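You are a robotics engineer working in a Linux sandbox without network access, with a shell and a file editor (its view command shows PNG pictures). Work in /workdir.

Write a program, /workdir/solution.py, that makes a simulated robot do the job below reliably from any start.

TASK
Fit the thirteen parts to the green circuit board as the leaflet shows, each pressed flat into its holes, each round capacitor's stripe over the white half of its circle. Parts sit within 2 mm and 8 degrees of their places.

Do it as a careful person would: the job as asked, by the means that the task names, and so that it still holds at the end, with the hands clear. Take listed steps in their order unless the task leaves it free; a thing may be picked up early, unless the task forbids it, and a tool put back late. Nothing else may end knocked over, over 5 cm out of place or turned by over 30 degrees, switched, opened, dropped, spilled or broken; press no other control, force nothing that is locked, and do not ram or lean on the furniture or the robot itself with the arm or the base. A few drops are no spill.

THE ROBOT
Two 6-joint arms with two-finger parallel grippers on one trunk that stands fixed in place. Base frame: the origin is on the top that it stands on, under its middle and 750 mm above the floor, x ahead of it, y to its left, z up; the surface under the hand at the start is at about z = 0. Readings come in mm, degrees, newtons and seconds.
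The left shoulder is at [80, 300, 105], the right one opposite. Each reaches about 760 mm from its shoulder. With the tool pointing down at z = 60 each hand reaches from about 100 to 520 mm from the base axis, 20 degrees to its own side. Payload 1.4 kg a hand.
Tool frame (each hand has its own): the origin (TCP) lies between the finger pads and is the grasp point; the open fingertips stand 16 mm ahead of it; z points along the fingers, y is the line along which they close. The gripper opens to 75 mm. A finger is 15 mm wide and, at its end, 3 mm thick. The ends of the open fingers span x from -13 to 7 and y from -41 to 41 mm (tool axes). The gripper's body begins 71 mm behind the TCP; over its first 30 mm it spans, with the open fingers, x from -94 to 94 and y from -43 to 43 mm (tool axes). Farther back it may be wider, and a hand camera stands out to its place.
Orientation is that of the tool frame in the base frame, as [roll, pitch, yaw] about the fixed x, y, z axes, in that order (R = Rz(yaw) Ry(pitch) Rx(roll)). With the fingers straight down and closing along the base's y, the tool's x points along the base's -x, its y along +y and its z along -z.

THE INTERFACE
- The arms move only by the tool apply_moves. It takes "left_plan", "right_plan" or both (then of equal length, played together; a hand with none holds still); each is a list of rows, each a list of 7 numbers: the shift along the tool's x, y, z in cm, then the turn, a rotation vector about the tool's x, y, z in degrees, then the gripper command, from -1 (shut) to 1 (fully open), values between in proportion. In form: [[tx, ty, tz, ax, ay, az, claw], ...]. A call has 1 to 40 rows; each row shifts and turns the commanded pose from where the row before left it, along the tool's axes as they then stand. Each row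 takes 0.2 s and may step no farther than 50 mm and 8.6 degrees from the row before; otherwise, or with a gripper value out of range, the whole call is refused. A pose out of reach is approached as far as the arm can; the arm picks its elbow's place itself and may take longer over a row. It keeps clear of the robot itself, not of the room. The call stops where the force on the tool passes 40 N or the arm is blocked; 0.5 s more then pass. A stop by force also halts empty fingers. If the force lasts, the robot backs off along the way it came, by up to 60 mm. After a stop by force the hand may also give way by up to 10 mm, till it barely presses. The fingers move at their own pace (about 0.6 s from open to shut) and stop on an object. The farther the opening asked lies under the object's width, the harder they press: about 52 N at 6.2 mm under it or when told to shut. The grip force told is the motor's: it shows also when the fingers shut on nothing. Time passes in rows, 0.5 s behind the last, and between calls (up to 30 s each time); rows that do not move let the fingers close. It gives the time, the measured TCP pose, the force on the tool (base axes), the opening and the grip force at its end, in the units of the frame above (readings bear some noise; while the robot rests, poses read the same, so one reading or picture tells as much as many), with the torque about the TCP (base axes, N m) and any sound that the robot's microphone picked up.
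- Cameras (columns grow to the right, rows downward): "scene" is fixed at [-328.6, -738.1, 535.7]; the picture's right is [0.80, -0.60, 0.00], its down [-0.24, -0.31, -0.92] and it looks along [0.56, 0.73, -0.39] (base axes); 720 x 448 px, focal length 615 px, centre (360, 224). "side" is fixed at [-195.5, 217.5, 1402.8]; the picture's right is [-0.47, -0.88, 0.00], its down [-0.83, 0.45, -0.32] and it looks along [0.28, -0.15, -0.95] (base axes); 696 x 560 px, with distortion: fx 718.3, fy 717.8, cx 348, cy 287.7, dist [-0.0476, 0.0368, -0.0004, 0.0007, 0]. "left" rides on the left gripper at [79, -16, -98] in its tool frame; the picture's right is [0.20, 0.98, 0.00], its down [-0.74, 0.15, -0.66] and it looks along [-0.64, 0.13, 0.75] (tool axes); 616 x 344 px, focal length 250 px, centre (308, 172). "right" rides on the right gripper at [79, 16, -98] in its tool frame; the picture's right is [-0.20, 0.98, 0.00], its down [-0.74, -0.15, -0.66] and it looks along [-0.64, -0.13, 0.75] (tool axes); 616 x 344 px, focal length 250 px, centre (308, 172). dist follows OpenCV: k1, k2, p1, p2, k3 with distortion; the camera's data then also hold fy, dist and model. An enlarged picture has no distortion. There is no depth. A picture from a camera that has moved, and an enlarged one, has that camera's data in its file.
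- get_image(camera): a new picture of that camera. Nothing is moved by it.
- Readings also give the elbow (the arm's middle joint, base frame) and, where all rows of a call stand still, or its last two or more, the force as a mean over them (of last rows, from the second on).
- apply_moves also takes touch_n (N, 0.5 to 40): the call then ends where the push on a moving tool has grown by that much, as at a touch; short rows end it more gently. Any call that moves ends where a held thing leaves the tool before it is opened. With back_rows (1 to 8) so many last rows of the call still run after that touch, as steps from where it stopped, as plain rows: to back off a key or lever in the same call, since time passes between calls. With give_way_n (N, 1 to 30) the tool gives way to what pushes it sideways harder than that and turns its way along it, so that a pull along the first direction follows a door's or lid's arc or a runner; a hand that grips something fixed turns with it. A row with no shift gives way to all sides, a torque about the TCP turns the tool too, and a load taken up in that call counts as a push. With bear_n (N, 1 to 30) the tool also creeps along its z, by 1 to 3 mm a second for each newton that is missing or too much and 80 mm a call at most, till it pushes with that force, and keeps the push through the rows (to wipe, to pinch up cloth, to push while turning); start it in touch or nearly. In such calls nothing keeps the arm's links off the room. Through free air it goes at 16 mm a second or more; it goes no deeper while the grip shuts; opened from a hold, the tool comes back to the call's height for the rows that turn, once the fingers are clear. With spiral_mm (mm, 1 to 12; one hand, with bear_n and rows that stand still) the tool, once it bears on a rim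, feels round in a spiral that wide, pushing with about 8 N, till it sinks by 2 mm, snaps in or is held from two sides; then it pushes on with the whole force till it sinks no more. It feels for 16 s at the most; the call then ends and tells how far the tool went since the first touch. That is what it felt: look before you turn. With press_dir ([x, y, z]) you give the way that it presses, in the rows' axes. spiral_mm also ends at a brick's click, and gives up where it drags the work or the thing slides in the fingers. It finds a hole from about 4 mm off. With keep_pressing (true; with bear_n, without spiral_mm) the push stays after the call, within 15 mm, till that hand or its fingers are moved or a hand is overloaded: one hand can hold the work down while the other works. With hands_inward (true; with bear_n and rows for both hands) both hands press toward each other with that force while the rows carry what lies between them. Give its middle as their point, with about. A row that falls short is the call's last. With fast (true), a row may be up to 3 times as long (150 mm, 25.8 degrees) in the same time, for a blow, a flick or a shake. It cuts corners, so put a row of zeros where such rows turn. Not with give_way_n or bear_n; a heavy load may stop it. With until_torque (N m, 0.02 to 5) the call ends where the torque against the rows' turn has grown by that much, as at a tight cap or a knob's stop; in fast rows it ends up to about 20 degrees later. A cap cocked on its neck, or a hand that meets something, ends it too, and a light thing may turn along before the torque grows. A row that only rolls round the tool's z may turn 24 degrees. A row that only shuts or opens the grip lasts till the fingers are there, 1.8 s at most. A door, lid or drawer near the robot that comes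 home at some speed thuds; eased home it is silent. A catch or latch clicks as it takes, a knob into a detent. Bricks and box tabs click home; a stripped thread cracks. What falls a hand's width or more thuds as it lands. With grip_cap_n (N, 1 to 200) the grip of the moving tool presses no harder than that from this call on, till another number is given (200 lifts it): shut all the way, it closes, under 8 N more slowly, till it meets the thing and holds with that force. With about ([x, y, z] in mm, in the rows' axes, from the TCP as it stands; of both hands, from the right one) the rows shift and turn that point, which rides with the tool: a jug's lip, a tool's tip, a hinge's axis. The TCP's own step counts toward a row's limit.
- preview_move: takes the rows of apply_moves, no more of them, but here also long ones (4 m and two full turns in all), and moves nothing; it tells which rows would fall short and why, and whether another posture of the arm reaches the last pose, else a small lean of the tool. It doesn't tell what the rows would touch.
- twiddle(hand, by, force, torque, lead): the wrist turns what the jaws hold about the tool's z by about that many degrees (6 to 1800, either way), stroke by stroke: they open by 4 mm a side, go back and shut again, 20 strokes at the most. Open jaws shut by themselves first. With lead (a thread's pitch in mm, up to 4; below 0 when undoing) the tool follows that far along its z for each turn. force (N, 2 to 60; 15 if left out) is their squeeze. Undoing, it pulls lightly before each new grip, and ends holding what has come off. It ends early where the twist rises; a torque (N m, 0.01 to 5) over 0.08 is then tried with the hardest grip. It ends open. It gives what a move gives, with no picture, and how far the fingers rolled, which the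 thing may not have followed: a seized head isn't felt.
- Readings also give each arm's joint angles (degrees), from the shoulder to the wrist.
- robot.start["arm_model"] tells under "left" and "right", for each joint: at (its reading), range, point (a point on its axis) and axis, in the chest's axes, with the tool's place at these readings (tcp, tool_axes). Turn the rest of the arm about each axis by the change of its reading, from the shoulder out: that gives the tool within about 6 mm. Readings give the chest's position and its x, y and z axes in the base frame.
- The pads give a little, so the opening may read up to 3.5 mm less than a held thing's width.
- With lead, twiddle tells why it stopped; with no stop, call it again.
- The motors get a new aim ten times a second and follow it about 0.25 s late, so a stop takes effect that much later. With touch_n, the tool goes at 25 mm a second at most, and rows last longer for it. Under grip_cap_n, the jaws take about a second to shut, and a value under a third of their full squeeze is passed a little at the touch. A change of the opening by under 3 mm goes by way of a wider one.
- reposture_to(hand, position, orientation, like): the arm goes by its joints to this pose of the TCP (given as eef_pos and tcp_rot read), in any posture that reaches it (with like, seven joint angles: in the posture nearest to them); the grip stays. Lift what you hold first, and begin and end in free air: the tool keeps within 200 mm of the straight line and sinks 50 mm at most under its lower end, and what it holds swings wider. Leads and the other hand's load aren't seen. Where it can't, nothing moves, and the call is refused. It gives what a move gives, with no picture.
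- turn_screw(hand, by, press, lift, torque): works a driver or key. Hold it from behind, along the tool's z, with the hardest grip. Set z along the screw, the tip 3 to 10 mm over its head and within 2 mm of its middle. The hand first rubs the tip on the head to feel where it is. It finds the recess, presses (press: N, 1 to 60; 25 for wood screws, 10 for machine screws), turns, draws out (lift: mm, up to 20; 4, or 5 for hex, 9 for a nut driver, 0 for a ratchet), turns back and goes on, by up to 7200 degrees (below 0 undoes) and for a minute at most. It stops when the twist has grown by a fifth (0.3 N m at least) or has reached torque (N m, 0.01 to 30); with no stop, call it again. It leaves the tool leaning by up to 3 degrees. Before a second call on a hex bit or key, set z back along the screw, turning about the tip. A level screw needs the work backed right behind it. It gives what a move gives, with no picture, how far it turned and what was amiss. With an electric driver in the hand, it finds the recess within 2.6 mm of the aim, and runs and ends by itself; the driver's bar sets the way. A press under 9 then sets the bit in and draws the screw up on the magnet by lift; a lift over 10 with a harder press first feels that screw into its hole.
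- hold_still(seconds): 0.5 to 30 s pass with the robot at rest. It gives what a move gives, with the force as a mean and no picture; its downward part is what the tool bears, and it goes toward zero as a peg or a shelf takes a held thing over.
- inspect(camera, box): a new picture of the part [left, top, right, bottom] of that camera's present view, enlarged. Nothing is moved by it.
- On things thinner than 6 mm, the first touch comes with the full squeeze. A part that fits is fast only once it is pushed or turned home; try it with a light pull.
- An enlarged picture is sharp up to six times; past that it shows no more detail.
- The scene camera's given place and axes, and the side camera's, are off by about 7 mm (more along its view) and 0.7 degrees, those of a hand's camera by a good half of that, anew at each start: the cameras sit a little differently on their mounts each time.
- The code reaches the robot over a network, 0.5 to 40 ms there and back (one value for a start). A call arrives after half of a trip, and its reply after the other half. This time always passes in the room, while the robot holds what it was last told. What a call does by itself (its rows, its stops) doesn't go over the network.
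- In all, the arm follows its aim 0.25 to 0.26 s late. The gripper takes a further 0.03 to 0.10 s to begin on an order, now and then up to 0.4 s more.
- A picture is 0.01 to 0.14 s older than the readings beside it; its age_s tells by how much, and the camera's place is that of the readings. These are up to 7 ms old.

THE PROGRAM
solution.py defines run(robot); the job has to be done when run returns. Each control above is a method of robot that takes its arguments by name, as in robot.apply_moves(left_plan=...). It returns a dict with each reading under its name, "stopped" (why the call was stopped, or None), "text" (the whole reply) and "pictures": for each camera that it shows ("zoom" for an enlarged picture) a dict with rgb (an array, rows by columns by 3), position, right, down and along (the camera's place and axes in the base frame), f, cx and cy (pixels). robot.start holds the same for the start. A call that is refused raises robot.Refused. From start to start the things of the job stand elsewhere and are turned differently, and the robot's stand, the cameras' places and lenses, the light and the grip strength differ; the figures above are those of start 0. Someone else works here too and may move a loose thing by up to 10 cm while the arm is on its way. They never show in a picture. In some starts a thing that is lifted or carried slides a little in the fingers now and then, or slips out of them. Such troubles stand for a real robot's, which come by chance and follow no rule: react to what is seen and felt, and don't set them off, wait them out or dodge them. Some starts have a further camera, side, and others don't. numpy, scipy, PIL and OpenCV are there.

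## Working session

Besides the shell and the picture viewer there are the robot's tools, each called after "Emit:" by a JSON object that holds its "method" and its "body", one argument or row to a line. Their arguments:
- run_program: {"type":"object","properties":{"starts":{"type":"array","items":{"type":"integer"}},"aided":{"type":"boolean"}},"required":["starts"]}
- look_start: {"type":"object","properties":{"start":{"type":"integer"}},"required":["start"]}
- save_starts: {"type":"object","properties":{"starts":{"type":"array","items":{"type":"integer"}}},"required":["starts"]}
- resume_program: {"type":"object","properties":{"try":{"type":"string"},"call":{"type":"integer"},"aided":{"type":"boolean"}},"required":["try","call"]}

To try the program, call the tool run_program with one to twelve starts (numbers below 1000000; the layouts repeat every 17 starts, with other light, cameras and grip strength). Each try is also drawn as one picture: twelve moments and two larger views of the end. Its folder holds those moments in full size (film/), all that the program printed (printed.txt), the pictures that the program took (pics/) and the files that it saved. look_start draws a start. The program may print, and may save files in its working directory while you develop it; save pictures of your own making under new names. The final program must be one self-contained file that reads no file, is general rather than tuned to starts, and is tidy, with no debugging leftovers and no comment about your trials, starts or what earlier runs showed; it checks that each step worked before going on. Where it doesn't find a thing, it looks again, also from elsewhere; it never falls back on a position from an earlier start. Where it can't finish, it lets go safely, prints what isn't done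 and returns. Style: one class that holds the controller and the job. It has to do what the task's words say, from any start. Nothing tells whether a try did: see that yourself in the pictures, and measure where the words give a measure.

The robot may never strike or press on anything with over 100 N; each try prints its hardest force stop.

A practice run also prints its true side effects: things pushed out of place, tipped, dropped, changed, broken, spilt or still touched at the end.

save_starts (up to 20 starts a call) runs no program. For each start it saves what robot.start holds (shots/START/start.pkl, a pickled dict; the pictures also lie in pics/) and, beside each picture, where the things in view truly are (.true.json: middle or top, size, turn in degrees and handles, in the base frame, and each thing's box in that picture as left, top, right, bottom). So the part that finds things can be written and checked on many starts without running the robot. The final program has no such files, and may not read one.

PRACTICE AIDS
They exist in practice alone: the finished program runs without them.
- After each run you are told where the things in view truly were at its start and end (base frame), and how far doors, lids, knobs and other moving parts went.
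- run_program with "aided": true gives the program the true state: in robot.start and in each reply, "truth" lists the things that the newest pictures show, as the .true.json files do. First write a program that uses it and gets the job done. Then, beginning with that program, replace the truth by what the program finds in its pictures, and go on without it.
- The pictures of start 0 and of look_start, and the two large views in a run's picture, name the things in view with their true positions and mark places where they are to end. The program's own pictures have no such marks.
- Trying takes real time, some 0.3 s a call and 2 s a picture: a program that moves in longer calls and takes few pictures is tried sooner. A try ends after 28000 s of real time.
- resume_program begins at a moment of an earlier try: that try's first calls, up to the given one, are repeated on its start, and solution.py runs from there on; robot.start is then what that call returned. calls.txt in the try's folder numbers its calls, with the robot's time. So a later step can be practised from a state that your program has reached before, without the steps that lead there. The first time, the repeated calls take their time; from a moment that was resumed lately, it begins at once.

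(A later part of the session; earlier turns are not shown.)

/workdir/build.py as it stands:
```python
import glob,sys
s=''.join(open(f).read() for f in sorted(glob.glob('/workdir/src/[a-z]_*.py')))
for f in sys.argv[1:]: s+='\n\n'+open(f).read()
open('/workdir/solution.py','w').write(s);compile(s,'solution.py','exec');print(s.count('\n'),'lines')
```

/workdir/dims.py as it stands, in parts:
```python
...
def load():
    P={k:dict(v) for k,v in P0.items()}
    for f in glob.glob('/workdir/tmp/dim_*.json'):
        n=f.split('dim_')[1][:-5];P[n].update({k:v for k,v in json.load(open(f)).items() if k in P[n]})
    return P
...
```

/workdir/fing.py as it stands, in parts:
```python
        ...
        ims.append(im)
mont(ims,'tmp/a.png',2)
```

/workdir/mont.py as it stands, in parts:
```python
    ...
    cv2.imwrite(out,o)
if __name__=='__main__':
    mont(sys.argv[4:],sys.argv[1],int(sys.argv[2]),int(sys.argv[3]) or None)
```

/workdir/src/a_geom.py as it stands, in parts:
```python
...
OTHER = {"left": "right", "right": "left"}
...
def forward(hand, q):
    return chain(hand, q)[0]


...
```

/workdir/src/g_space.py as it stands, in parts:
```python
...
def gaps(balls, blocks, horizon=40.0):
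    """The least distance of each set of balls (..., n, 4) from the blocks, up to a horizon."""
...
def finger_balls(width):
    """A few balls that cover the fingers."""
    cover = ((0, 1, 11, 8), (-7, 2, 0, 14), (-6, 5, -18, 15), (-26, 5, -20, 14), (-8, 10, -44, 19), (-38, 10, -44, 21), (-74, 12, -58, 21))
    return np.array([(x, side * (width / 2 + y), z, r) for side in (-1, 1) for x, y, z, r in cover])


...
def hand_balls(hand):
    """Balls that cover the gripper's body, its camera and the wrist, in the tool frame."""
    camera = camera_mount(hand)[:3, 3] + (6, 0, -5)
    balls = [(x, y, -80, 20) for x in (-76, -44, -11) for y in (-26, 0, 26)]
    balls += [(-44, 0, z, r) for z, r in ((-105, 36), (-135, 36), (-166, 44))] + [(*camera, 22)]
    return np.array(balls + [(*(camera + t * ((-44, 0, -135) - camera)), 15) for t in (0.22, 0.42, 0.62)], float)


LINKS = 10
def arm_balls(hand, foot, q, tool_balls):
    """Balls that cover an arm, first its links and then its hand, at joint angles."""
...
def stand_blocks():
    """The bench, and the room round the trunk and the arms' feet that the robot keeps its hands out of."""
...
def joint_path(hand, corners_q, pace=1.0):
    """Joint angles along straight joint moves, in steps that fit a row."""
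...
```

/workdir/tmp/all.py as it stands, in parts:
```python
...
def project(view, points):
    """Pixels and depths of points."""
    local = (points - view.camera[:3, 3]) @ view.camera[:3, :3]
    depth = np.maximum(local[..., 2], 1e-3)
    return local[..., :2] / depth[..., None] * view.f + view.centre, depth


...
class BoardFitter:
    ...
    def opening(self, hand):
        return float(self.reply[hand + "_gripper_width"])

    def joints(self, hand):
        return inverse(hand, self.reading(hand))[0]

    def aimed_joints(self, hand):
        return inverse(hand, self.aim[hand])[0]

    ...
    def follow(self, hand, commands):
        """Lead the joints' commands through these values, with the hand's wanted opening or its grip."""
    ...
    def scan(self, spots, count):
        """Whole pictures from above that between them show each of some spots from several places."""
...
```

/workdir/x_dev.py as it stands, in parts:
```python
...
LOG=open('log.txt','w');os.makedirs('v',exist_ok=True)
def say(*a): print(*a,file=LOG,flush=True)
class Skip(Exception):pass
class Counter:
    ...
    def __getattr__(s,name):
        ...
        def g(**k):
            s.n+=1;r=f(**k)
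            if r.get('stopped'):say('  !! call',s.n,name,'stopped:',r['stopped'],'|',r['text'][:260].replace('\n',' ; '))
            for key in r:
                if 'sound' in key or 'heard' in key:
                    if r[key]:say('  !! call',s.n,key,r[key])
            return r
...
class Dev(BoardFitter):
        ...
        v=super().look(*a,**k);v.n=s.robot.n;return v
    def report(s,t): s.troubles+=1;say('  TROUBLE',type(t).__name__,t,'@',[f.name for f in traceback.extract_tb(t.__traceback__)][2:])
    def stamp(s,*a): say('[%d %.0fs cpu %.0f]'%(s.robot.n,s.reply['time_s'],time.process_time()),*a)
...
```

```bash
cd /workdir && ls runs | tail -12; cut -c1-210 runs/020_start35/log.txt | head -60; ls runs/020_start35 runs/020_start35/pics | head -30
```

```text
019_start0
019_start4
020_start34
020_start35
020_start36
020_start37
020_start38
020_start39
020_start40
020_start41
020_start42
020_start43
[130 192s cpu 9] scanned
[135 196s cpu 10] examine [ 403. -250.    7.] black heat sink [ 410. -255.    4.] up [-0.  1. -0.] sup 0.63 col 0.80 score 196 lead 31.6
[141 206s cpu 11] examine [ 145. -212.    7.] nothing 2
[146 210s cpu 11] examine [ 318. -106.    6.] nothing 2
[152 216s cpu 11] examine [360. -43.   6.] nothing 2
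[157 225s cpu 14] examine [157.  -9.   6.] nothing 2
[163 230s cpu 14] examine [106.  -6.   6.] nothing 2
[168 235s cpu 14] examine [373.  77.   7.] nothing 2
[173 241s cpu 15] examine [149. 113.  17.] nothing 2
[178 246s cpu 15] examine [118. 167.   4.] nothing 2
[183 256s cpu 15] examine [130. 220.   8.] nothing 2
[188 262s cpu 16] examine [289. 259.  19.] nothing 2
[194 266s cpu 17] examine [231. 442.  14.] nothing 2
[200 272s cpu 19] examine [334. 457.  18.] nothing 2
[200 272s cpu 19] ========= terminal
[200 272s cpu 19] FAILED terminal
[200 272s cpu 19] ========= inlet
[200 272s cpu 19] FAILED inlet
[200 272s cpu 19] ========= varistor
[200 272s cpu 19] FAILED varistor
[200 272s cpu 19] ========= film capacitor
[200 272s cpu 19] FAILED film capacitor
[200 272s cpu 19] ========= coil
[200 272s cpu 19] FAILED coil
[200 272s cpu 19] ========= choke
[200 272s cpu 19] FAILED choke
[200 272s cpu 19] ========= small capacitor
[200 272s cpu 19] FAILED small capacitor
[200 272s cpu 19] ========= small capacitor
[200 272s cpu 19] FAILED small capacitor
[200 272s cpu 19] ========= small capacitor
[200 272s cpu 19] FAILED small capacitor
[200 272s cpu 19] ========= transformer
[200 272s cpu 19] FAILED transformer
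[200 272s cpu 19] ========= large capacitor
[200 272s cpu 19] FAILED large capacitor
[200 272s cpu 19] ========= silver heat sink
[200 272s cpu 19] FAILED silver heat sink
[200 272s cpu 19] ========= black heat sink
[200 272s cpu 19] pick
   plan right cost 2.7 at [ 408. -255.    4.] up [-0.  1. -0.] tip [-0. -3. 18.] lean 0 open 50
  TROUBLE NoWay no free way for the right arm @ ['advance', 'pick', 'pick', 'travel']
[201 275s cpu 20] pick
   plan right cost 2.7 at [ 408. -255.    4.] up [-0.  1. -0.] tip [-0. -3. 18.] lean 0 open 50
  TROUBLE NoWay no free way for the right arm @ ['advance', 'pick', 'pick', 'travel']
[202 277s cpu 20] pick
   plan right cost 2.7 at [ 408. -255.    4.] up [-0.  1. -0.] tip [-0. -3. 18.] lean 0 open 50
  TROUBLE NoWay no free way for the right arm @ ['advance', 'pick', 'pick', 'travel']
[203 279s cpu 21] FAILED black heat sink
[205 282s cpu 21] end rss 190
runs/020_start35:
calls.txt
film
film.png
log.txt
pics
printed.txt
scan.pkl
solution.py
v

runs/020_start35/pics:
000_left.json
000_left.png
000_right.json
000_right.png
000_scene.json
000_scene.png
000_side.json
000_side.png
010_left.json
010_left.png
011_zoom.json
011_zoom.png
012_zoom.json
012_zoom.png
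014_zoom.json
014_zoom.png
016_zoom.json
016_zoom.png
```

```bash
cd /workdir && grep -h "stopped" runs/020_start*/log.txt | cut -c1-420; grep -n "examine" runs/020_start*/log.txt | grep nothing | cut -c1-150
```

```text
  !! call 143 apply_moves stopped: stopped in row 8 (right hand): the force on the tool passed its limit at 42 N (the readings are from after the stop); the commanded pose is now the measured one | time_s: 216.1 ; left_eef_pos: [210.4, 412.5, 196.8] ; left_tcp_rot: [177.4, 28.2, -148.1] ; left_wrist_force: [-1.0, 0.8, 0.4] ; left_torque: [0.02, 0.02, -0.02] ; left_gripper_width: 75.1 ; left_gripper_force: 0.2 ; left_
    raise Trouble(f"the {hand} arm was stopped ({reason})")
<run_path>.Trouble: the right arm was stopped (stopped in row 8 (right hand): the force on the tool passed its limit at 42 N (the readings are from after the stop); the commanded pose is now the measured one)
  !! call 119 apply_moves stopped: stopped in row 9 (left hand): the force on the tool passed its limit at 48 N (the readings are from after the stop); the commanded pose is now the measured one | time_s: 137.6 ; left_eef_pos: [148.1, 13.9, 27.3] ; left_tcp_rot: [173.6, 34.6, 115.0] ; left_wrist_force: [0.1, 3.1, 1.4] ; left_torque: [-0.06, 0.05, -0.06] ; left_gripper_width: 74.8 ; left_gripper_force: 0.1 ; left_join
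    raise Trouble(f"the {hand} arm was stopped ({reason})")
<run_path>.Trouble: the left arm was stopped (stopped in row 9 (left hand): the force on the tool passed its limit at 48 N (the readings are from after the stop); the commanded pose is now the measured one)
  !! call 88 apply_moves stopped: stopped in row 5 (right hand): the arm was blocked (forearm on the other arm); the commanded pose is now the measured one | time_s: 126.5 ; left_eef_pos: [214.7, 404.4, 204.2] ; left_tcp_rot: [-178.4, 29.7, -143.1] ; left_wrist_force: [-0.3, -0.9, 0.0] ; left_torque: [0.02, -0.01, -0.01] ; left_gripper_width: 75.0 ; left_gripper_force: 0.1 ; left_joint angles: [-35.0, -32.7, 0.0, 111
    raise Trouble(f"the {hand} arm was stopped ({reason})")
<run_path>.Trouble: the right arm was stopped (stopped in row 5 (right hand): the arm was blocked (forearm on the other arm); the commanded pose is now the measured one)
  !! call 192 apply_moves stopped: stopped in row 5 (right hand): the force on the tool passed its limit at 44 N (the readings are from after the stop); the commanded pose is now the measured one | time_s: 306.6 ; left_eef_pos: [209.4, 393.6, 195.1] ; left_tcp_rot: [-175.9, 25.0, -142.2] ; left_wrist_force: [0.6, -0.6, 0.0] ; left_torque: [0.05, -0.02, 0.0] ; left_gripper_width: 75.0 ; left_gripper_force: 0.1 ; left_
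  TROUBLE Trouble the right arm was stopped (stopped in row 5 (right hand): the force on the tool passed its limit at 44 N (the readings are from after the stop); the commanded pose is now the measured one) @ ['advance', 'insert', 'insert', 'travel', 'follow']
runs/020_start35/log.txt:3:[141 206s cpu 11] examine [ 145. -212.    7.] nothing 2
runs/020_start35/log.txt:4:[146 210s cpu 11] examine [ 318. -106.    6.] nothing 2
runs/020_start35/log.txt:5:[152 216s cpu 11] examine [360. -43.   6.] nothing 2
runs/020_start35/log.txt:6:[157 225s cpu 14] examine [157.  -9.   6.] nothing 2
runs/020_start35/log.txt:7:[163 230s cpu 14] examine [106.  -6.   6.] nothing 2
runs/020_start35/log.txt:8:[168 235s cpu 14] examine [373.  77.   7.] nothing 2
runs/020_start35/log.txt:9:[173 241s cpu 15] examine [149. 113.  17.] nothing 2
runs/020_start35/log.txt:10:[178 246s cpu 15] examine [118. 167.   4.] nothing 2
runs/020_start35/log.txt:11:[183 256s cpu 15] examine [130. 220.   8.] nothing 2
runs/020_start35/log.txt:12:[188 262s cpu 16] examine [289. 259.  19.] nothing 2
runs/020_start35/log.txt:13:[194 266s cpu 17] examine [231. 442.  14.] nothing 2
runs/020_start35/log.txt:14:[200 272s cpu 19] examine [334. 457.  18.] nothing 2
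runs/020_start36/log.txt:186:[438 652s cpu 31] examine [126.   7.   6.] nothing 2
runs/020_start37/log.txt:4:[139 226s cpu 8] examine [ 249. -224.    7.] nothing 2
runs/020_start37/log.txt:6:[147 236s cpu 9] examine [322. -23.   6.] nothing 2
runs/020_start39/log.txt:8:[157 246s cpu 10] examine [133. 198.  17.] nothing 2
runs/020_start40/log.txt:2:[131 213s cpu 8] examine [ 130. -395.    7.] nothing 2
runs/020_start40/log.txt:8:[155 256s cpu 11] examine [350. -10.   6.] nothing 2
```

```bash
cd /workdir && cat > t_ex.py <<'EOF'
from dev import *
def load_view(d):
    v=Record(**{k:x for k,x in d.items() if k!='jpg'});v.rgb=cv2.imdecode(d['jpg'],1)[:,:,::-1].copy();v.tones=None;return v
if __name__=='__main__':
    ims=[]
    for f in sorted(glob.glob(sys.argv[1]+'/v/ex*.pkl'))[:8]:
        d=pickle.load(open(f,'rb'))
        for x in d['views']:
            v=load_view(x);im=v.rgb[:,:,::-1].copy();p=project(v,np.r_[d['spot'][:2],d['floor']+10])[0]
            cv2.circle(im,tuple(p.astype(int).tolist()),4,(0,0,255),1);cv2.putText(im,f[-10:-4]+' '+v.hand+' '+d['kinds'][0]+' '+str(v.white.round(2)),(5,20),0,.6,(0,0,255),2);ims.append(cv2.resize(im,None,fx=.55,fy=.55))
    cv2.imwrite('tmp/a.png',np.vstack([np.hstack(ims[i:i+4]) for i in range(0,len(ims)-3,4)]))
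EOF
export OMP_NUM_THREADS=1; python3 t_ex.py runs/020_start35; cat mont.py
```

```text
import sys,cv2,numpy as np
def mont(files,out,cols=2,w=None):
    ims=[cv2.imread(f) if isinstance(f,str) else f for f in files]
    if w: ims=[cv2.resize(i,(w,int(i.shape[0]*w/i.shape[1])),interpolation=cv2.INTER_AREA if i.shape[1]>w else cv2.INTER_CUBIC) for i in ims]
    H=max(i.shape[0] for i in ims);W=max(i.shape[1] for i in ims)
    rows=(len(ims)+cols-1)//cols
    o=np.zeros((rows*H,cols*W,3),np.uint8)
    for k,i in enumerate(ims):
        o[k//cols*H:k//cols*H+i.shape[0],k%cols*W:k%cols*W+i.shape[1]]=i
        if isinstance(files[k],str): cv2.putText(o,files[k].split('/')[-1][:-4],(k%cols*W+3,k//cols*H+14),0,0.5,(0,255,255),1)
    cv2.imwrite(out,o)
if __name__=='__main__':
    mont(sys.argv[4:],sys.argv[1],int(sys.argv[2]),int(sys.argv[3]) or None)
```

View /workdir/tmp/a.png

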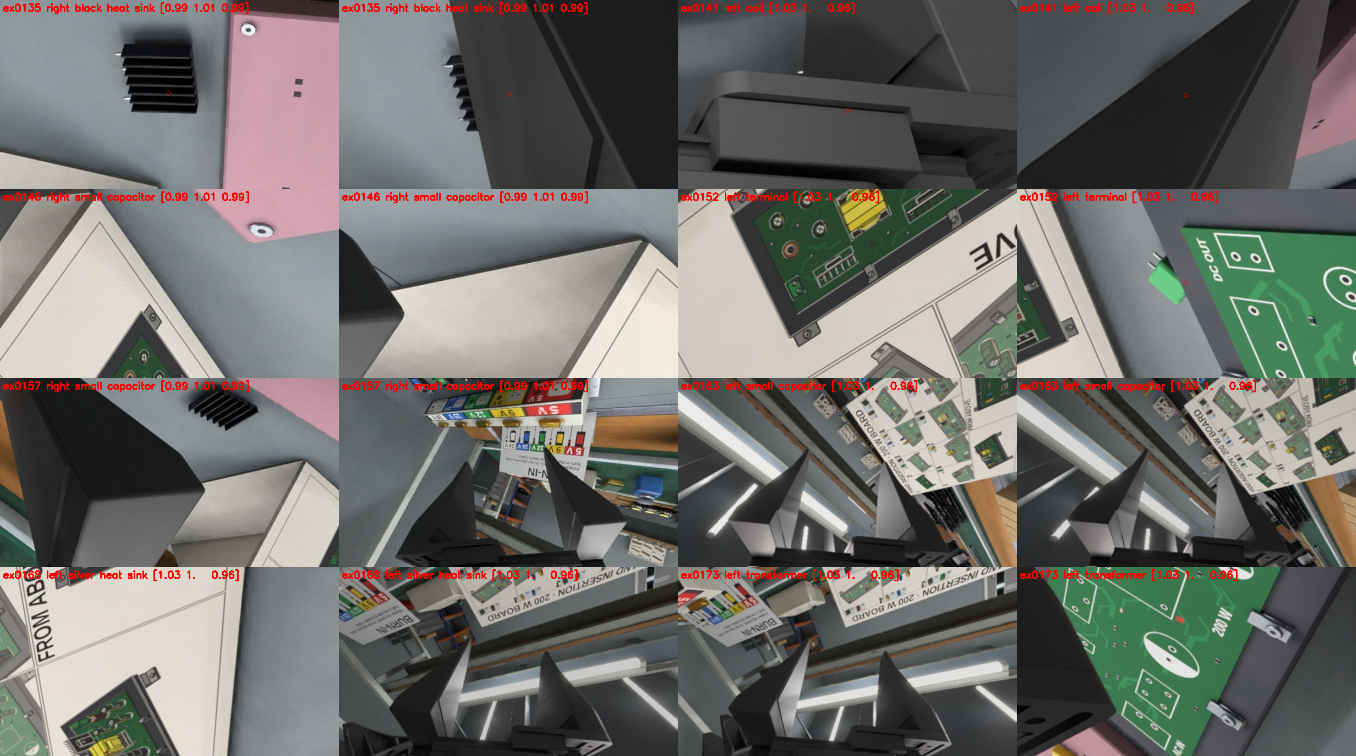

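```bash
cd /workdir && sed -n 128,142p runs/020_start35/calls.txt | cut -c1-400; python3 - <<'EOF'
import pickle,glob,numpy as np
np.set_printoptions(precision=1,suppress=True,linewidth=200)
for s in (35,):
  for x in pickle.load(open(f'/workdir/runs/020_start{s}/scan.pkl','rb')): print(x['n'],x['hand'],x['q'],x['trail'])
  for f in sorted(glob.glob(f'/workdir/runs/020_start{s}/v/ex*.pkl'))[:6]:
    for x in pickle.load(open(f,'rb'))['views']: print(x['n'],x['hand'],x['q'],x['trail'])
EOF
```

```text
128 191.2 s get_image
129 192.0 s apply_moves
130 192.0 s get_image
131 193.4 s apply_moves
132 194.2 s apply_moves
133 194.2 s inspect
134 196.5 s apply_moves
135 196.5 s inspect
136 198.3 s apply_moves
137 199.8 s apply_moves
138 200.6 s apply_moves
139 200.6 s inspect
140 206.0 s apply_moves
141 206.0 s inspect
142 207.7 s apply_moves
98 left [34.9 12.  98.3 59.2 56.5 89.1] [  9.5   4.2   5.2 -16.3   3.5  18.1]
100 left [ 64.2  37.4  68.4  47.8  58.8 103.9] [  1.7  16.  -14.9  -2.1   1.    8.3]
102 left [75.5 31.1 66.4 61.  63.6 83.4] [ -0.2  21.2 -15.9  -4.   -0.9   7.8]
104 left [ 37.8   2.8 104.5  57.   56.4 116.8] [ 45.9  15.1  -8.8 -23.9  13.8   5.3]
106 left [-1.5 32.1 67.3 68.2 60.3 54.1] [ 51.2   5.2 -19.9 -11.3  -2.   13.6]
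108 left [ 34.8   2.8 101.6  64.3 127.2 -80.3] [ 48.5  15.9  -9.8 -17.3  10.3   9.8]
110 left [  79.9   22.4   93.2   60.9  138.7 -116.6] [ 24.3  11.3   3.  -18.1  14.2  -5.2]
112 left [  91.4   43.3   81.3   51.2  146.2 -117. ] [ 20.   13.    1.8 -20.7  13.8 -12. ]
114 left [  91.9   43.3   81.4   50.3  146.9 -117.1] [ 69.3  65.5 -33.8 -25.5  35.3  -6.7]
118 right [-20.2 -11.6 121.1  80.3 119.5 -68.2] [-0.1 -0.2 -0.8 -0.9 -1.1  1.2]
120 right [ -16.5   -6.4   95.1   76.4   92.9 -111.4] [-0.6 -0.3  0.8  0.8  0.5  0.8]
122 right [  -3.    -7.6  106.7   75.1   99.8 -103.1] [-29.2   6.9 -28.2   3.9 -22.1 -26.4]
124 right [ -15.7    4.3   83.5   86.6   88.2 -109.2] [ -82.9   -5.3   -4.9   22.1   33.  -186.7]
126 right [ -15.6    4.2   83.5   87.    87.4 -109.6] [ -71.2  -39.5   25.1   33.8   42.1 -212.3]
128 right [ -15.5    4.2   83.6   87.1   87.4 -109.6] [  17.5   24.3  -34.8   13.7   32.  -212.9]
130 right [ -17.8    6.5   82.    87.3   86.  -116.1] [ -19.9   34.7  -31.4   19.5   14.3 -224.7]
133 right [ -17.8    6.6   81.8   87.3   85.8 -117.1] [-26.   -2.7 -23.8  23.7   2.8 -12.5]
135 right [ -0.4  -6.3  91.8  72.4 118.7 -84. ] [-39.6 -15.2 -27.8  26.1 -13.4 -41.8]
139 left [  91.3   46.    81.5   44.5  152.8 -117.5] [ 10.5  -5.   32.7 -33.7  52.5 -36.9]
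141 left [ 90.2  42.8  67.5  70.9 131.8  26.5] [ 16.9   2.8   6.7  -1.2  55.9 -23.7]
144 right [-19.5   6.3  67.6  86.9 111.8 -66.9] [-36.7  -0.2 -39.1  24.7  54.9 -54.4]
146 right [-20.9   6.4  67.5  87.3 111.4 -55.6] [ -28.     5.6  -59.6   26.9   62.8 -157.8]
150 left [ 85.2  46.6  28.7  87.4 132.   17.8] [ 27.4  14.8 -45.2  29.   27.7  30.3]
152 left [ 87.9  30.   68.1  69.2 153.4 116.6] [ 29.7  18.9 -42.   44.9  26.8   9.7]
155 right [-20.7   6.2  70.1  87.3 111.2 -55.2] [-54.1   0.2 -58.8  35.7  76.8 -92.6]
157 right [-22.4  -4.3  77.5  76.6 108.6 -16.9] [-55.2  -3.5 -47.4  12.2  60.9 -97.9]
161 left [ 72.4  43.8  13.8  74.2 147.8  76.3] [   1.    57.7 -106.5   27.5   53.   -24.7]
163 left [ 72.4  43.5  13.8  75.1 147.2  75.1] [ 11.7  34.8 -95.   18.1  91.8  91.4]
```

```bash
cd /workdir && python3 - <<'EOF'
import pickle,glob,numpy as np
np.set_printoptions(precision=1,suppress=True,linewidth=200)
for s in range(34,44):
  vs=[]
  try: vs+=pickle.load(open(f'/workdir/runs/020_start{s}/scan.pkl','rb'))
  except: pass
  for f in glob.glob(f'/workdir/runs/020_start{s}/v/ex*.pkl'): vs+=pickle.load(open(f,'rb'))['views']
  for f in glob.glob(f'/workdir/runs/020_start{s}/v/[0-9]*.pkl'): vs.append(pickle.load(open(f,'rb')))
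  vs.sort(key=lambda x:x['n'])
  print(s,len(vs))
  for h in ('left','right'):
    own=[x for x in vs if x['hand']==h]
    print('  ',h,' '.join('%d:%.0f'%(x['n'],np.abs(x['trail']).max()) for x in own if np.abs(x['trail']).max()>2.5)[:400])
EOF
```

```text
34 106
   left 
   right 215:3 268:3 281:3 284:3 301:5 303:7 320:3 340:3 370:3 397:3 400:3 414:3 427:3 473:3
35 42
   left 98:18 100:16 102:21 104:46 106:51 108:48 110:24 112:21 114:69 139:53 141:56 150:45 152:45 161:107 163:95 166:74 168:59 171:88 173:52 176:53 178:72 181:89 183:54 186:98 188:107 192:66 194:105 197:70 200:96
   right 122:29 124:187 126:212 128:213 130:225 133:26 135:42 144:55 146:158 155:93 157:98
36 113
   left 298:5 408:5 466:3
   right 234:5 236:7 258:5 272:4 346:3 355:3 357:9
37 98
   left 224:6 382:4
   right 135:8 262:6 285:3 287:9 338:4
38 20
   left 
   right 
39 119
   left 155:5 194:3 343:3
   right 363:3 420:3 422:6 452:5 455:3 462:3 465:3 504:3 507:3 549:3
40 87
   left 183:3 189:3 211:3 225:4 227:3 239:3 245:3 248:4 252:3 258:3 269:3 271:5 291:3 301:3
   right 338:4 368:3
41 0
   left 
   right 
42 0
   left 
   right 
43 99
   left 260:4 262:3 287:3 289:6 294:3 300:3 306:3 321:6 423:3 433:3
   right 191:6 209:4 227:4 350:5 360:6 370:7 385:4
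```

```bash
cd /workdir && python3 - <<'EOF'
s=open('x_dev.py').read()
s=s.replace("""            for key in r:
""","""            elif name in('apply_moves','reposture_to'):
                odd=[l for l in r['text'].split('\\n') if l and not l.startswith(('time_s','left_','right_','chest'))]
                if odd:say('  ?? call',s.n,odd)
                s.keys=getattr(s,'keys',None) if 'keys' in vars(s) else say(list(r))
            for key in r:
""").replace("s.keys=getattr(s,'keys',None) if 'keys' in vars(s) else say(list(r))","pass")
s=s.replace("""    def report(s,t)""","""    def follow(s,h,commands):
        q0=s.aimed_joints(h)
        try:super().follow(h,commands)
        finally:
            t=s.joints(h)-s.aimed_joints(h);pickle.dump(dict(n=s.robot.n,hand=h,q0=q0,commands=np.array(commands),q=s.joints(h),other=s.joints(OTHER[h]),text=s.reply['text'],width=s.opening(h),other_width=s.opening(OTHER[h])),MOVES);MOVES.flush()
            if np.abs(t).max()>2.5:say('  trail call',s.robot.n,h,t,'q',s.joints(h))
    def report(s,t)""")
s=s.replace("def say(","MOVES=open('moves.pkl','wb')\ndef say(")
open('x_dev.py','w').write(s)
EOF
echo '{"truth":1,"troubles":3,"step_limit":240,"limit":100}' > opt.json; python3 build.py x_dev.py
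```

```text
2212 lines
```

Emit:
{"method": "run_program", "body": {
  "starts": [35,41,42,38],
  "aided": true
}}

```text
start 35: the program ran to its end; ended at 149 s after 102 calls; force stops 1, the hardest at 40 N; side effects: none; picture: runs/021_start35/film.png
truly, at the start (base frame, mm): black mains inlet middle [130.0, 220.0, 8.0], turned 17.0 degrees; yellow film capacitor middle [289.0, 259.0, 19.0], turned -145.0 degrees; blue varistor middle [118.0, 167.0, 4.0], turned -98.0 degrees; mains choke middle [231.0, 442.0, 14.0], turned 34.0 degrees; large black capacitor middle [334.0, 457.0, 18.0], turned 60.0 degrees; silver heat sink middle [373.0, 77.0, 7.0], turned -52.0 degrees; yellow transformer middle [149.0, 113.0, 17.0], turned -10.0 degrees; black heat sink middle [403.0, -250.0, 7.0], turned -84.0 degrees; green terminal block middle [360.0, -43.0, 6.0], turned 132.0 degrees; copper rod coil middle [145.0, -212.0, 7.0], turned 174.0 degrees; small green capacitor middle [106.0, -6.0, 6.0], turned 156.0 degrees; small green capacitor middle [318.0, -106.0, 6.0], turned 75.0 degrees; small green capacitor middle [157.0, -9.0, 6.0], turned -99.0 degrees; small spares box middle [448.0, 335.0, 51.0], turned -90.0 degrees; small spares box middle [445.0, 335.0, 17.0], turned -92.0 degrees; small spares box middle [445.0, 399.0, 51.0], turned -91.0 degrees
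truly, at the end (base frame, mm): black mains inlet middle [130.0, 220.0, 8.0], turned 17.0 degrees; yellow film capacitor middle [289.0, 259.0, 19.0], turned -145.0 degrees; blue varistor middle [118.0, 167.0, 4.0], turned -98.0 degrees; mains choke middle [231.0, 442.0, 14.0], turned 34.0 degrees; large black capacitor middle [334.0, 457.0, 18.0], turned 60.0 degrees; silver heat sink middle [373.0, 77.0, 7.0], turned -52.0 degrees; yellow transformer middle [149.0, 113.0, 17.0], turned -10.0 degrees; black heat sink middle [403.0, -250.0, 7.0], turned -84.0 degrees; green terminal block middle [360.0, -43.0, 6.0], turned 132.0 degrees; copper rod coil middle [145.0, -212.0, 7.0], turned 174.0 degrees; small green capacitor middle [106.0, -6.0, 6.0], turned 156.0 degrees; small green capacitor middle [318.0, -106.0, 6.0], turned 75.0 degrees; small green capacitor middle [157.0, -9.0, 6.0], turned -99.0 degrees; yellow-label adapter lead middle [249.0, -481.0, 4.0]; leaflet middle [497.0, 21.0, 133.0], turned -91.0 degrees; yellow-label wall adapter middle [346.0, -454.0, 13.0], turned -94.0 degrees

start 41: the program ran to its end; ended at 92 s after 85 calls; force stops 1, the hardest at 40 N; side effects: none; picture: runs/021_start41/film.png
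truly, at the start (base frame, mm): black mains inlet middle [88.0, -13.0, 8.0], turned 130.0 degrees; yellow film capacitor middle [145.0, 179.0, 5.0], turned -111.0 degrees; blue varistor middle [38.0, 166.0, 4.0], turned 163.0 degrees; mains choke middle [169.0, 91.0, 14.0], turned 61.0 degrees; large black capacitor middle [128.0, 376.0, 18.0], turned 104.0 degrees; silver heat sink middle [365.0, 147.0, 8.0], turned 55.0 degrees; yellow transformer middle [347.0, 396.0, 17.0], turned -134.0 degrees; black heat sink middle [147.0, -57.0, 7.0], turned -71.0 degrees; green terminal block middle [7.0, -160.0, 6.0], turned 121.0 degrees; copper rod coil middle [296.0, -340.0, 7.0], turned 42.0 degrees; small green capacitor middle [481.0, -214.0, 6.0], turned 95.0 degrees; small green capacitor middle [178.0, -71.0, 6.0], turned -162.0 degrees; small green capacitor middle [186.0, -159.0, 25.0], turned 46.0 degrees; small spares box middle [448.0, 335.0, 51.0], turned -90.0 degrees; small spares box middle [445.0, 335.0, 17.0], turned -92.0 degrees; small spares box middle [445.0, 399.0, 51.0], turned -91.0 degrees
truly, at the end (base frame, mm): black mains inlet middle [88.0, -13.0, 8.0], turned 130.0 degrees; yellow film capacitor middle [145.0, 179.0, 5.0], turned -111.0 degrees; blue varistor middle [38.0, 166.0, 4.0], turned 163.0 degrees; mains choke middle [169.0, 91.0, 14.0], turned 61.0 degrees; large black capacitor middle [128.0, 376.0, 18.0], turned 104.0 degrees; silver heat sink middle [365.0, 147.0, 8.0], turned 55.0 degrees; yellow transformer middle [347.0, 396.0, 17.0], turned -134.0 degrees; black heat sink middle [147.0, -57.0, 7.0], turned -71.0 degrees; green terminal block middle [7.0, -160.0, 6.0], turned 121.0 degrees; copper rod coil middle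 [296.0, -340.0, 7.0], turned 42.0 degrees; small green capacitor middle [481.0, -214.0, 6.0], turned 95.0 degrees; small green capacitor middle [178.0, -71.0, 6.0], turned -162.0 degrees; small green capacitor middle [186.0, -159.0, 25.0], turned 46.0 degrees; yellow-label adapter lead middle [249.0, -481.0, 4.0]; yellow-label wall adapter middle [346.0, -454.0, 13.0], turned -94.0 degrees; small spares box middle [448.0, 335.0, 51.0], turned -90.0 degrees

start 42: the program ran to its end; ended at 197 s after 148 calls; force stops 0; side effects: none; picture: runs/021_start42/film.png
truly, at the start (base frame, mm): black mains inlet middle [137.0, 632.0, 8.0], turned 164.0 degrees; yellow film capacitor middle [208.0, 751.0, 5.0], turned 27.0 degrees; blue varistor middle [353.0, 368.0, 4.0], turned -102.0 degrees; mains choke middle [119.0, 583.0, 14.0], turned -88.0 degrees; large black capacitor middle [115.0, 385.0, 18.0], turned 12.0 degrees; silver heat sink middle [268.0, 608.0, 21.0], turned -21.0 degrees; yellow transformer middle [313.0, 697.0, 17.0], turned -156.0 degrees; black heat sink middle [137.0, 204.0, 7.0], turned -65.0 degrees; green terminal block middle [153.0, -55.0, 6.0], turned 54.0 degrees; copper rod coil middle [495.0, 7.0, 7.0], turned 84.0 degrees; small green capacitor middle [105.0, 149.0, 6.0], turned 156.0 degrees; small green capacitor middle [448.0, 80.0, 6.0], turned 38.0 degrees; small green capacitor middle [22.0, 99.0, 6.0], turned -71.0 degrees; leaflet middle [505.0, 338.0, 133.0], turned -89.0 degrees; red-label wall adapter middle [346.0, -289.0, 13.0], turned -87.0 degrees; yellow-ring barrel plug middle [352.0, -213.0, 6.0], turned -94.0 degrees
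truly, at the end (base frame, mm): black mains inlet middle [137.0, 632.0, 8.0], turned 164.0 degrees; yellow film capacitor middle [208.0, 751.0, 5.0], turned 27.0 degrees; blue varistor middle [353.0, 368.0, 4.0], turned -102.0 degrees; mains choke middle [119.0, 583.0, 14.0], turned -88.0 degrees; large black capacitor middle [115.0, 385.0, 18.0], turned 12.0 degrees; silver heat sink middle [268.0, 608.0, 21.0], turned -21.0 degrees; yellow transformer middle [313.0, 697.0, 17.0], turned -156.0 degrees; black heat sink middle [137.0, 204.0, 7.0], turned -65.0 degrees; green terminal block middle [153.0, -55.0, 6.0], turned 54.0 degrees; copper rod coil middle [495.0, 7.0, 7.0], turned 84.0 degrees; small green capacitor middle [105.0, 149.0, 6.0], turned 156.0 degrees; small green capacitor middle [448.0, 80.0, 6.0], turned 38.0 degrees; small green capacitor middle [22.0, 99.0, 6.0], turned -71.0 degrees; yellow-label wall adapter middle [346.0, -154.0, 13.0], turned -94.0 degrees; yellow-ring barrel plug middle [352.0, -213.0, 6.0], turned -94.0 degrees; yellow-label adapter lead middle [249.0, -181.0, 4.0]

start 38: the program ran to its end; ended at 196 s after 133 calls; force stops 1, the hardest at 51 N; side effects: none; picture: runs/021_start38/film.png
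truly, at the start (base frame, mm): black mains inlet middle [82.0, 627.0, 8.0], turned -133.0 degrees; yellow film capacitor middle [320.0, 818.0, 5.0], turned 108.0 degrees; blue varistor middle [145.0, 747.0, 4.0], turned 81.0 degrees; mains choke middle [301.0, 786.0, 12.0], turned 168.0 degrees; large black capacitor middle [87.0, 781.0, 18.0], turned -8.0 degrees; silver heat sink middle [368.0, 567.0, 7.0], turned -48.0 degrees; yellow transformer middle [339.0, 633.0, 27.0], turned 180.0 degrees; black heat sink middle [132.0, 470.0, 7.0], turned 51.0 degrees; green terminal block middle [427.0, 49.0, 6.0], turned 116.0 degrees; copper rod coil middle [185.0, 403.0, 7.0], turned -52.0 degrees; small green capacitor middle [436.0, 191.0, 6.0], turned -18.0 degrees; small green capacitor middle [266.0, 23.0, 6.0], turned 91.0 degrees; small green capacitor middle [216.0, 15.0, 6.0], turned -165.0 degrees; red-label wall adapter middle [346.0, -189.0, 13.0], turned -87.0 degrees; yellow-ring barrel plug middle [352.0, -113.0, 6.0], turned -94.0 degrees; burn-in chart middle [609.0, -180.0, 94.0], turned -90.0 degrees
truly, at the end (base frame, mm): black mains inlet middle [82.0, 627.0, 8.0], turned -133.0 degrees; yellow film capacitor middle [320.0, 818.0, 5.0], turned 108.0 degrees; blue varistor middle [145.0, 747.0, 4.0], turned 81.0 degrees; mains choke middle [301.0, 786.0, 12.0], turned 168.0 degrees; large black capacitor middle [87.0, 781.0, 18.0], turned -8.0 degrees; silver heat sink middle [368.0, 567.0, 7.0], turned -48.0 degrees; yellow transformer middle [339.0, 633.0, 27.0], turned 180.0 degrees; black heat sink middle [132.0, 470.0, 7.0], turned 51.0 degrees; green terminal block middle [427.0, 49.0, 6.0], turned 116.0 degrees; copper rod coil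 middle [185.0, 403.0, 7.0], turned -52.0 degrees; small green capacitor middle [436.0, 191.0, 6.0], turned -18.0 degrees; small green capacitor middle [242.0, -24.0, 6.0], turned 64.0 degrees; small green capacitor middle [216.0, 15.0, 6.0], turned -165.0 degrees; yellow-label wall adapter middle [341.0, -76.0, 13.0], turned -68.0 degrees; yellow-label adapter lead middle [250.0, -96.0, 3.0]; yellow-ring barrel plug middle [352.0, -113.0, 6.0], turned -94.0 degrees
```

```bash
cd /workdir && for s in 35 41 42 38; do echo == $s; grep -v "^  File\|^    " runs/021_start$s/log.txt | cut -c1-330 | head -14; done
```

```text
== 35
  ?? call 3 ["left joints allow a turn about the tool's z of: [130.0, -120.0]"]
  ?? call 4 ["left joints allow a turn about the tool's z of: [130.0, -130.0]"]
  ?? call 5 ["right joints allow a turn about the tool's z of: [120.0, -130.0]"]
  ?? call 6 ["right joints allow a turn about the tool's z of: [130.0, -130.0]"]
  ?? call 7 ["left joints allow a turn about the tool's z of: [0.0, -250.0]"]
  ?? call 11 ["left joints allow a turn about the tool's z of: [20.0, -250.0]"]
  ?? call 13 ["left joints allow a turn about the tool's z of: [10.0, -230.0]"]
  ?? call 15 ["left joints allow a turn about the tool's z of: [20.0, -220.0]"]
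  ?? call 17 ["left hand out of reach, approached as far as the arm can: row 6 (row 6: the arm would meet the robot's body; short by 14.0 mm and 2.0 degrees)", "left joints allow a turn about the tool's z of: [0.0, -180.0]"]
  trail call 17 left [ -7.62   8.79 -10.13  -4.03  -3.55 -11.79] q [100.31  -2.64 115.89  78.36 126.39 -50.51]
  ?? call 19 ["left joints allow a turn about the tool's z of: [120.0, -120.0]"]
  trail call 19 left [  3.9   11.2  -11.65   6.75   0.7    2.28] q [50.38 20.49 87.96 64.7  98.98 -2.83]
  ?? call 21 ["left joints allow a turn about the tool's z of: [160.0, -80.0]"]
  trail call 21 left [ 7.43 11.65 -8.25  0.82  5.97  4.09] q [ 40.13  -7.52 130.22  17.35  62.11  33.26]
== 41
  ?? call 3 ["left joints allow a turn about the tool's z of: [130.0, -120.0]"]
  ?? call 4 ["left joints allow a turn about the tool's z of: [130.0, -130.0]"]
  ?? call 5 ["right joints allow a turn about the tool's z of: [120.0, -130.0]"]
  ?? call 6 ["right joints allow a turn about the tool's z of: [130.0, -130.0]"]
  ?? call 7 ["left joints allow a turn about the tool's z of: [0.0, -250.0]"]
  ?? call 11 ["left joints allow a turn about the tool's z of: [20.0, -240.0]"]
  ?? call 13 ["left joints allow a turn about the tool's z of: [40.0, -200.0]"]
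  ?? call 15 ["left joints allow a turn about the tool's z of: [10.0, -260.0]"]
  ?? call 17 ["left joints allow a turn about the tool's z of: [20.0, -50.0]"]
  ?? call 19 ["left hand out of reach, approached as far as the arm can: row 2 (row 2: the arm would meet the robot's body; short by 4.0 mm and 2.0 degrees)", "left joints allow a turn about the tool's z of: [20.0, 0.0]"]
  trail call 19 left [ 28.13 -27.04  53.55   8.68  43.57  -4.83] q [103.33  -2.03 137.18  73.71 162.94 -92.76]
  ?? call 21 ['left hand out of reach, approached as far as the arm can: row 5 (row 5: joint 6 at its end (1 is at the shoulder); short by 34.0 mm and 4.0 degrees)', "left joints allow a turn about the tool's z of: [0.0, -260.0]"]
  trail call 21 left [ 70.78  23.43 -28.08  39.31  64.66  -3.63] q [  92.47  -26.15  117.72   78.84  158.8  -116.61]
  ?? call 23 ['left hand out of reach, approached as far as the arm can: row 2 (row 2: joint 4 at its end (1 is at the shoulder); short by 11.0 mm and 6.0 degrees)', "left joints allow a turn about the tool's z of: [10.0, -240.0]"]
== 42
  ?? call 3 ["left joints allow a turn about the tool's z of: [130.0, -120.0]"]
  ?? call 4 ["left joints allow a turn about the tool's z of: [130.0, -130.0]"]
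  ?? call 5 ["right joints allow a turn about the tool's z of: [120.0, -130.0]"]
  ?? call 6 ["right joints allow a turn about the tool's z of: [130.0, -130.0]"]
  ?? call 7 ["left joints allow a turn about the tool's z of: [0.0, -250.0]"]
  ?? call 13 ["left joints allow a turn about the tool's z of: [210.0, -50.0]"]
  ?? call 14 ["left joints allow a turn about the tool's z of: [250.0, -10.0]"]
  ?? call 18 ["left joints allow a turn about the tool's z of: [220.0, -40.0]"]
  ?? call 20 ["left joints allow a turn about the tool's z of: [250.0, -20.0]"]
  ?? call 22 ["left joints allow a turn about the tool's z of: [250.0, 0.0]"]
  ?? call 24 ["left joints allow a turn about the tool's z of: [220.0, -20.0]"]
  ?? call 26 ["left joints allow a turn about the tool's z of: [240.0, 0.0]"]
  ?? call 28 ["left joints allow a turn about the tool's z of: [230.0, -40.0]"]
  ?? call 30 ["left joints allow a turn about the tool's z of: [170.0, -80.0]"]
== 38
  ?? call 3 ["left joints allow a turn about the tool's z of: [150.0, -100.0]"]
  ?? call 4 ["left joints allow a turn about the tool's z of: [130.0, -130.0]"]
  ?? call 5 ["right joints allow a turn about the tool's z of: [120.0, -130.0]"]
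  ?? call 6 ["right joints allow a turn about the tool's z of: [130.0, -130.0]"]
  ?? call 7 ["left joints allow a turn about the tool's z of: [0.0, -250.0]"]
  ?? call 11 ["left joints allow a turn about the tool's z of: [210.0, -50.0]"]
  ?? call 12 ["left joints allow a turn about the tool's z of: [250.0, -10.0]"]
  ?? call 16 ["left joints allow a turn about the tool's z of: [250.0, -10.0]"]
  ?? call 18 ["left joints allow a turn about the tool's z of: [220.0, -30.0]"]
  ?? call 20 ["left joints allow a turn about the tool's z of: [180.0, -10.0]"]
  ?? call 22 ["left joints allow a turn about the tool's z of: [250.0, 0.0]"]
  ?? call 24 ["left joints allow a turn about the tool's z of: [240.0, -20.0]"]
  ?? call 26 ["left joints allow a turn about the tool's z of: [170.0, -70.0]"]
  ?? call 28 ["left joints allow a turn about the tool's z of: [200.0, -40.0]"]
```

```bash
cd /workdir && cat > t_mv.py <<'EOF'
from dev import *
def moves(d):
    f=open(d+'/moves.pkl','rb');o=[]
    try:
        while 1:o.append(pickle.load(f))
    except EOFError:return o
if __name__=='__main__':
  for s in (35,41,42,38):
    print('==',s);bad=set()
    for m in moves(f'runs/021_start{s}'):
        h=m['hand']
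        if ('reach' in m['text'] or 'stopped' in m['text']) and h not in bad:
            bad.add(h);print(m['n'],[l for l in m['text'].split('\n') if not l.startswith(('time_s','left_','right_','chest'))])
            p=joint_path(h,[m['q0'],*m['commands']]);T=forward(h,p)
            for i,(q,t) in enumerate(zip(p,T)):
                b=arm_balls(h,np.eye(4),q,np.r_[finger_balls(75),hand_balls(h)])
                print('  ',i+1,q,t[:3,3].round(),'gap hand %.0f links %.0f all %.0f'%(gaps(b[LINKS:],stand_blocks()[1:],100),gaps(b[3:LINKS],stand_blocks()[1:],100),gaps(b[:3],stand_blocks()[1:3],100)))
            print('   end',m['q'],'other',m['other'])
EOF
python3 t_mv.py; grep -h "!!" runs/021_start*/log.txt | cut -c1-200
```

```text
== 35
17 ["left hand out of reach, approached as far as the arm can: row 6 (row 6: the arm would meet the robot's body; short by 14.0 mm and 2.0 degrees)", "left joints allow a turn about the tool's z of: [0.0, -180.0]"]
   1 [ 79.64  20.02  89.48  70.64 120.06 -82.28] [243. -27. 132.] gap hand 89 links 100 all 100
   2 [ 84.35  14.78  95.57  72.6  121.71 -75.02] [214.  -3. 139.] gap hand 66 links 98 all 100
   3 [ 89.07   9.54 101.66  74.56 123.35 -67.76] [190.  24. 145.] gap hand 49 links 70 all 100
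   4 [ 93.79   4.3  107.75  76.52 125.   -60.5 ] [171.  52. 149.] gap hand 33 links 49 all 100
   5 [ 98.5   -0.95 113.84  78.48 126.64 -53.24] [156.  81. 151.] gap hand 27 links 39 all 100
   6 [103.22  -6.19 119.93  80.44 128.29 -45.98] [147. 110. 152.] gap hand 35 links 41 all 100
   7 [106.52  -9.86 124.19  81.81 129.44 -40.9 ] [143. 130. 151.] gap hand 48 links 50 all 100
   8 [107.6  -11.07 125.59  82.26 129.82 -39.23] [142. 136. 151.] gap hand 42 links 52 all 100
   9 [107.93 -11.43 126.02  82.4  129.94 -38.72] [142. 138. 151.] gap hand 40 links 53 all 100
   end [100.31  -2.64 115.89  78.36 126.39 -50.51] other [-35.02 -32.26 112.38  71.47  91.    -0.19]
== 41
19 ["left hand out of reach, approached as far as the arm can: row 2 (row 2: the arm would meet the robot's body; short by 4.0 mm and 2.0 degrees)", "left joints allow a turn about the tool's z of: [20.0, 0.0]"]
   1 [105.83  -3.13 140.52  74.73 163.86 -91.  ] [178.  85. 162.] gap hand 44 links 31 all 100
   2 [102.02  -0.6  134.61  73.93 160.45 -91.89] [187.  73. 163.] gap hand 37 links 23 all 100
   3 [ 98.21   1.93 128.7   73.12 157.04 -92.78] [198.  62. 164.] gap hand 23 links 24 all 100
   4 [ 94.4    4.46 122.79  72.31 153.64 -93.67] [210.  50. 164.] gap hand 19 links 28 all 100
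   5 [ 90.58   6.99 116.87  71.5  150.23 -94.56] [223.  37. 165.] gap hand 27 links 42 all 100
   6 [ 88.39   9.56 112.12  70.57 145.82 -93.61] [230.  26. 159.] gap hand 36 links 53 all 100
   7 [ 86.19  12.14 107.37  69.65 141.41 -92.67] [237.  14. 153.] gap hand 49 links 68 all 100
   8 [ 83.99  14.71 102.62  68.72 137.   -91.72] [244.   0. 147.] gap hand 66 links 85 all 100
   9 [ 81.8   17.28  97.87  67.8  132.59 -90.77] [252. -14. 141.] gap hand 84 links 100 all 100
   10 [ 79.6   19.86  93.12  66.87 128.18 -89.83] [260. -28. 135.] gap hand 100 links 100 all 100
   11 [ 77.4   22.43  88.37  65.95 123.77 -88.88] [269. -44. 131.] gap hand 100 links 100 all 100
   12 [ 75.86  24.23  85.05  65.3  120.69 -88.22] [276. -54. 128.] gap hand 100 links 100 all 100
   13 [ 75.36  24.83  83.95  65.09 119.67 -88.  ] [278. -58. 127.] gap hand 100 links 100 all 100
   14 [ 75.2   25.01  83.62  65.02 119.36 -87.94] [279. -59. 127.] gap hand 100 links 100 all 100
   end [103.33  -2.03 137.18  73.71 162.94 -92.76] other [-35.44 -32.14 112.21  71.61  91.2   -0.56]
72 ['right hand out of reach, approached as far as the arm can: row 3 (row 3: the arm would meet the other arm; short by 25.0 mm and 7.0 degrees)', "right joints allow a turn about the tool's z of: [0.0, 0.0]"]
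   1 [ 81.74  -2.57  88.04  71.52  83.32 106.76] [ 50.  56. 237.] gap hand 44 links 100 all 100
   2 [ 76.22  -1.57  85.92  72.52  77.78 107.54] [ 70.  60. 249.] gap hand 65 links 100 all 100
   3 [ 70.71  -0.57  83.8   73.52  72.23 108.33] [ 91.  63. 261.] gap hand 87 links 100 all 100
   4 [ 65.2    0.43  81.68  74.52  66.69 109.11] [114.  64. 275.] gap hand 100 links 100 all 100
   5 [ 59.69   1.43  79.56  75.52  61.14 109.89] [137.  63. 289.] gap hand 100 links 100 all 100
   6 [ 54.18   2.43  77.44  76.52  55.6  110.68] [162.  60. 305.] gap hand 100 links 100 all 100
   7 [ 48.67   3.42  75.32  77.52  50.06 111.46] [187.  54. 321.] gap hand 100 links 100 all 100
   8 [ 43.16   4.42  73.2   78.52  44.51 112.24] [213.  45. 338.] gap hand 100 links 100 all 100
   9 [ 39.3    5.12  71.72  79.23  40.63 112.79] [231.  37. 351.] gap hand 100 links 100 all 100
   10 [ 38.03   5.35  71.23  79.46  39.35 112.97] [237.  34. 355.] gap hand 100 links 100 all 100
   11 [ 37.65   5.42  71.08  79.53  38.97 113.03] [238.  33. 356.] gap hand 100 links 100 all 100
   end [ 76.65  -2.69  87.42  71.17  79.23 106.99] other [  74.07  -47.77  148.99   51.14  162.27 -112.9 ]
== 42
82 ['right hand out of reach, approached as far as the arm can: row 2 (row 2: the arm would meet the other arm; short by 9.0 mm and 7.0 degrees)', "right joints allow a turn about the tool's z of: [90.0, 0.0]", 'the right forearm leant on something, up to 6 N']
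   1 [ 88.94  33.26  51.87  75.27 116.83  25.59] [126. 143. 175.] gap hand 43 links 87 all 100
   2 [ 89.29  32.37  52.52  74.58 118.19  18.21] [132. 140. 182.] gap hand 50 links 87 all 100
   3 [ 89.65  31.48  53.17  73.89 119.54  10.84] [137. 137. 190.] gap hand 60 links 88 all 100
   4 [ 90.01  30.59  53.81  73.2  120.9    3.46] [143. 135. 198.] gap hand 73 links 88 all 100
   5 [ 90.37  29.7   54.46  72.51 122.25  -3.91] [148. 133. 206.] gap hand 88 links 89 all 100
   6 [ 90.73  28.81  55.11  71.82 123.6  -11.29] [154. 132. 215.] gap hand 98 links 90 all 100
   7 [ 91.08  27.92  55.76  71.12 124.96 -18.66] [159. 131. 224.] gap hand 100 links 91 all 100
   8 [ 91.44  27.03  56.41  70.43 126.31 -26.04] [163. 130. 234.] gap hand 100 links 92 all 100
   9 [ 91.8   26.14  57.06  69.74 127.66 -33.41] [167. 130. 244.] gap hand 100 links 93 all 100
   10 [ 92.16  25.25  57.7   69.05 129.02 -40.79] [171. 130. 254.] gap hand 100 links 94 all 100
   11 [ 92.52  24.36  58.35  68.36 130.37 -48.16] [174. 131. 265.] gap hand 100 links 95 all 100
   12 [ 92.77  23.74  58.81  67.87 131.32 -53.33] [176. 131. 272.] gap hand 100 links 96 all 100
   13 [ 92.85  23.53  58.96  67.72 131.63 -55.02] [176. 132. 275.] gap hand 100 links 97 all 100
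   14 [ 92.87  23.47  59.    67.67 131.73 -55.54] [176. 132. 275.] gap hand 100 links 97 all 100
   end [ 86.48  31.97  51.91  74.66 115.39  28.55] other [-35.27 -32.96 111.55  71.79  89.31   1.42]
== 38
90 ['right hand out of reach, approached as far as the arm can: row 3 (row 3: the arm would meet the other arm; short by 27.0 mm and 6.0 degrees)', "right joints allow a turn about the tool's z of: [170.0, 0.0]"]
   1 [ 85.99  34.72  61.17  41.99 117.8  -50.21] [205. 228. 185.] gap hand 39 links 88 all 100
   2 [ 88.52  29.52  68.18  35.65 123.09 -52.23] [193. 220. 208.] gap hand 53 links 85 all 100
   3 [ 91.06  24.32  75.2   29.3  128.38 -54.24] [182. 208. 230.] gap hand 68 links 82 all 100
   4 [ 93.59  19.12  82.21  22.96 133.67 -56.26] [171. 192. 250.] gap hand 84 links 78 all 100
   5 [ 96.13  13.92  89.23  16.62 138.96 -58.27] [160. 172. 267.] gap hand 74 links 65 all 100
   6 [ 97.9   10.28  94.14  12.18 142.66 -59.68] [153. 156. 277.] gap hand 58 links 53 all 100
   7 [ 98.49   9.09  95.75  10.72 143.88 -60.15] [151. 150. 280.] gap hand 52 links 49 all 100
   8 [ 98.67   8.72  96.24  10.28 144.25 -60.29] [151. 148. 281.] gap hand 51 links 47 all 100
   end [ 88.4   30.66  67.36  36.24 121.63 -51.59] other [-35.27 -31.92 110.93  71.31  91.33  -2.24]
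  !! call 101 apply_moves stopped: stopped in row 22 (left hand): the force on the tool passed its limit at 40 N (the readings are from after the stop); the commanded pose is now the measured one | ti
  !! call 132 apply_moves stopped: stopped in row 4 (right hand): the force on the tool passed its limit at 51 N (the readings are from after the stop); the commanded pose is now the measured one | ti
  !! call 84 apply_moves stopped: stopped in row 9 (right hand): the force on the tool passed its limit at 40 N (the readings are from after the stop); the commanded pose is now the measured one | tim
  !! call 147 apply_moves stopped: stopped in row 1 (right hand): the arm was blocked; the commanded pose is now the measured one | time_s: 196.4 ; left_eef_pos: [213.1, 404.2, 195.4] ; left_tcp_rot: 
```

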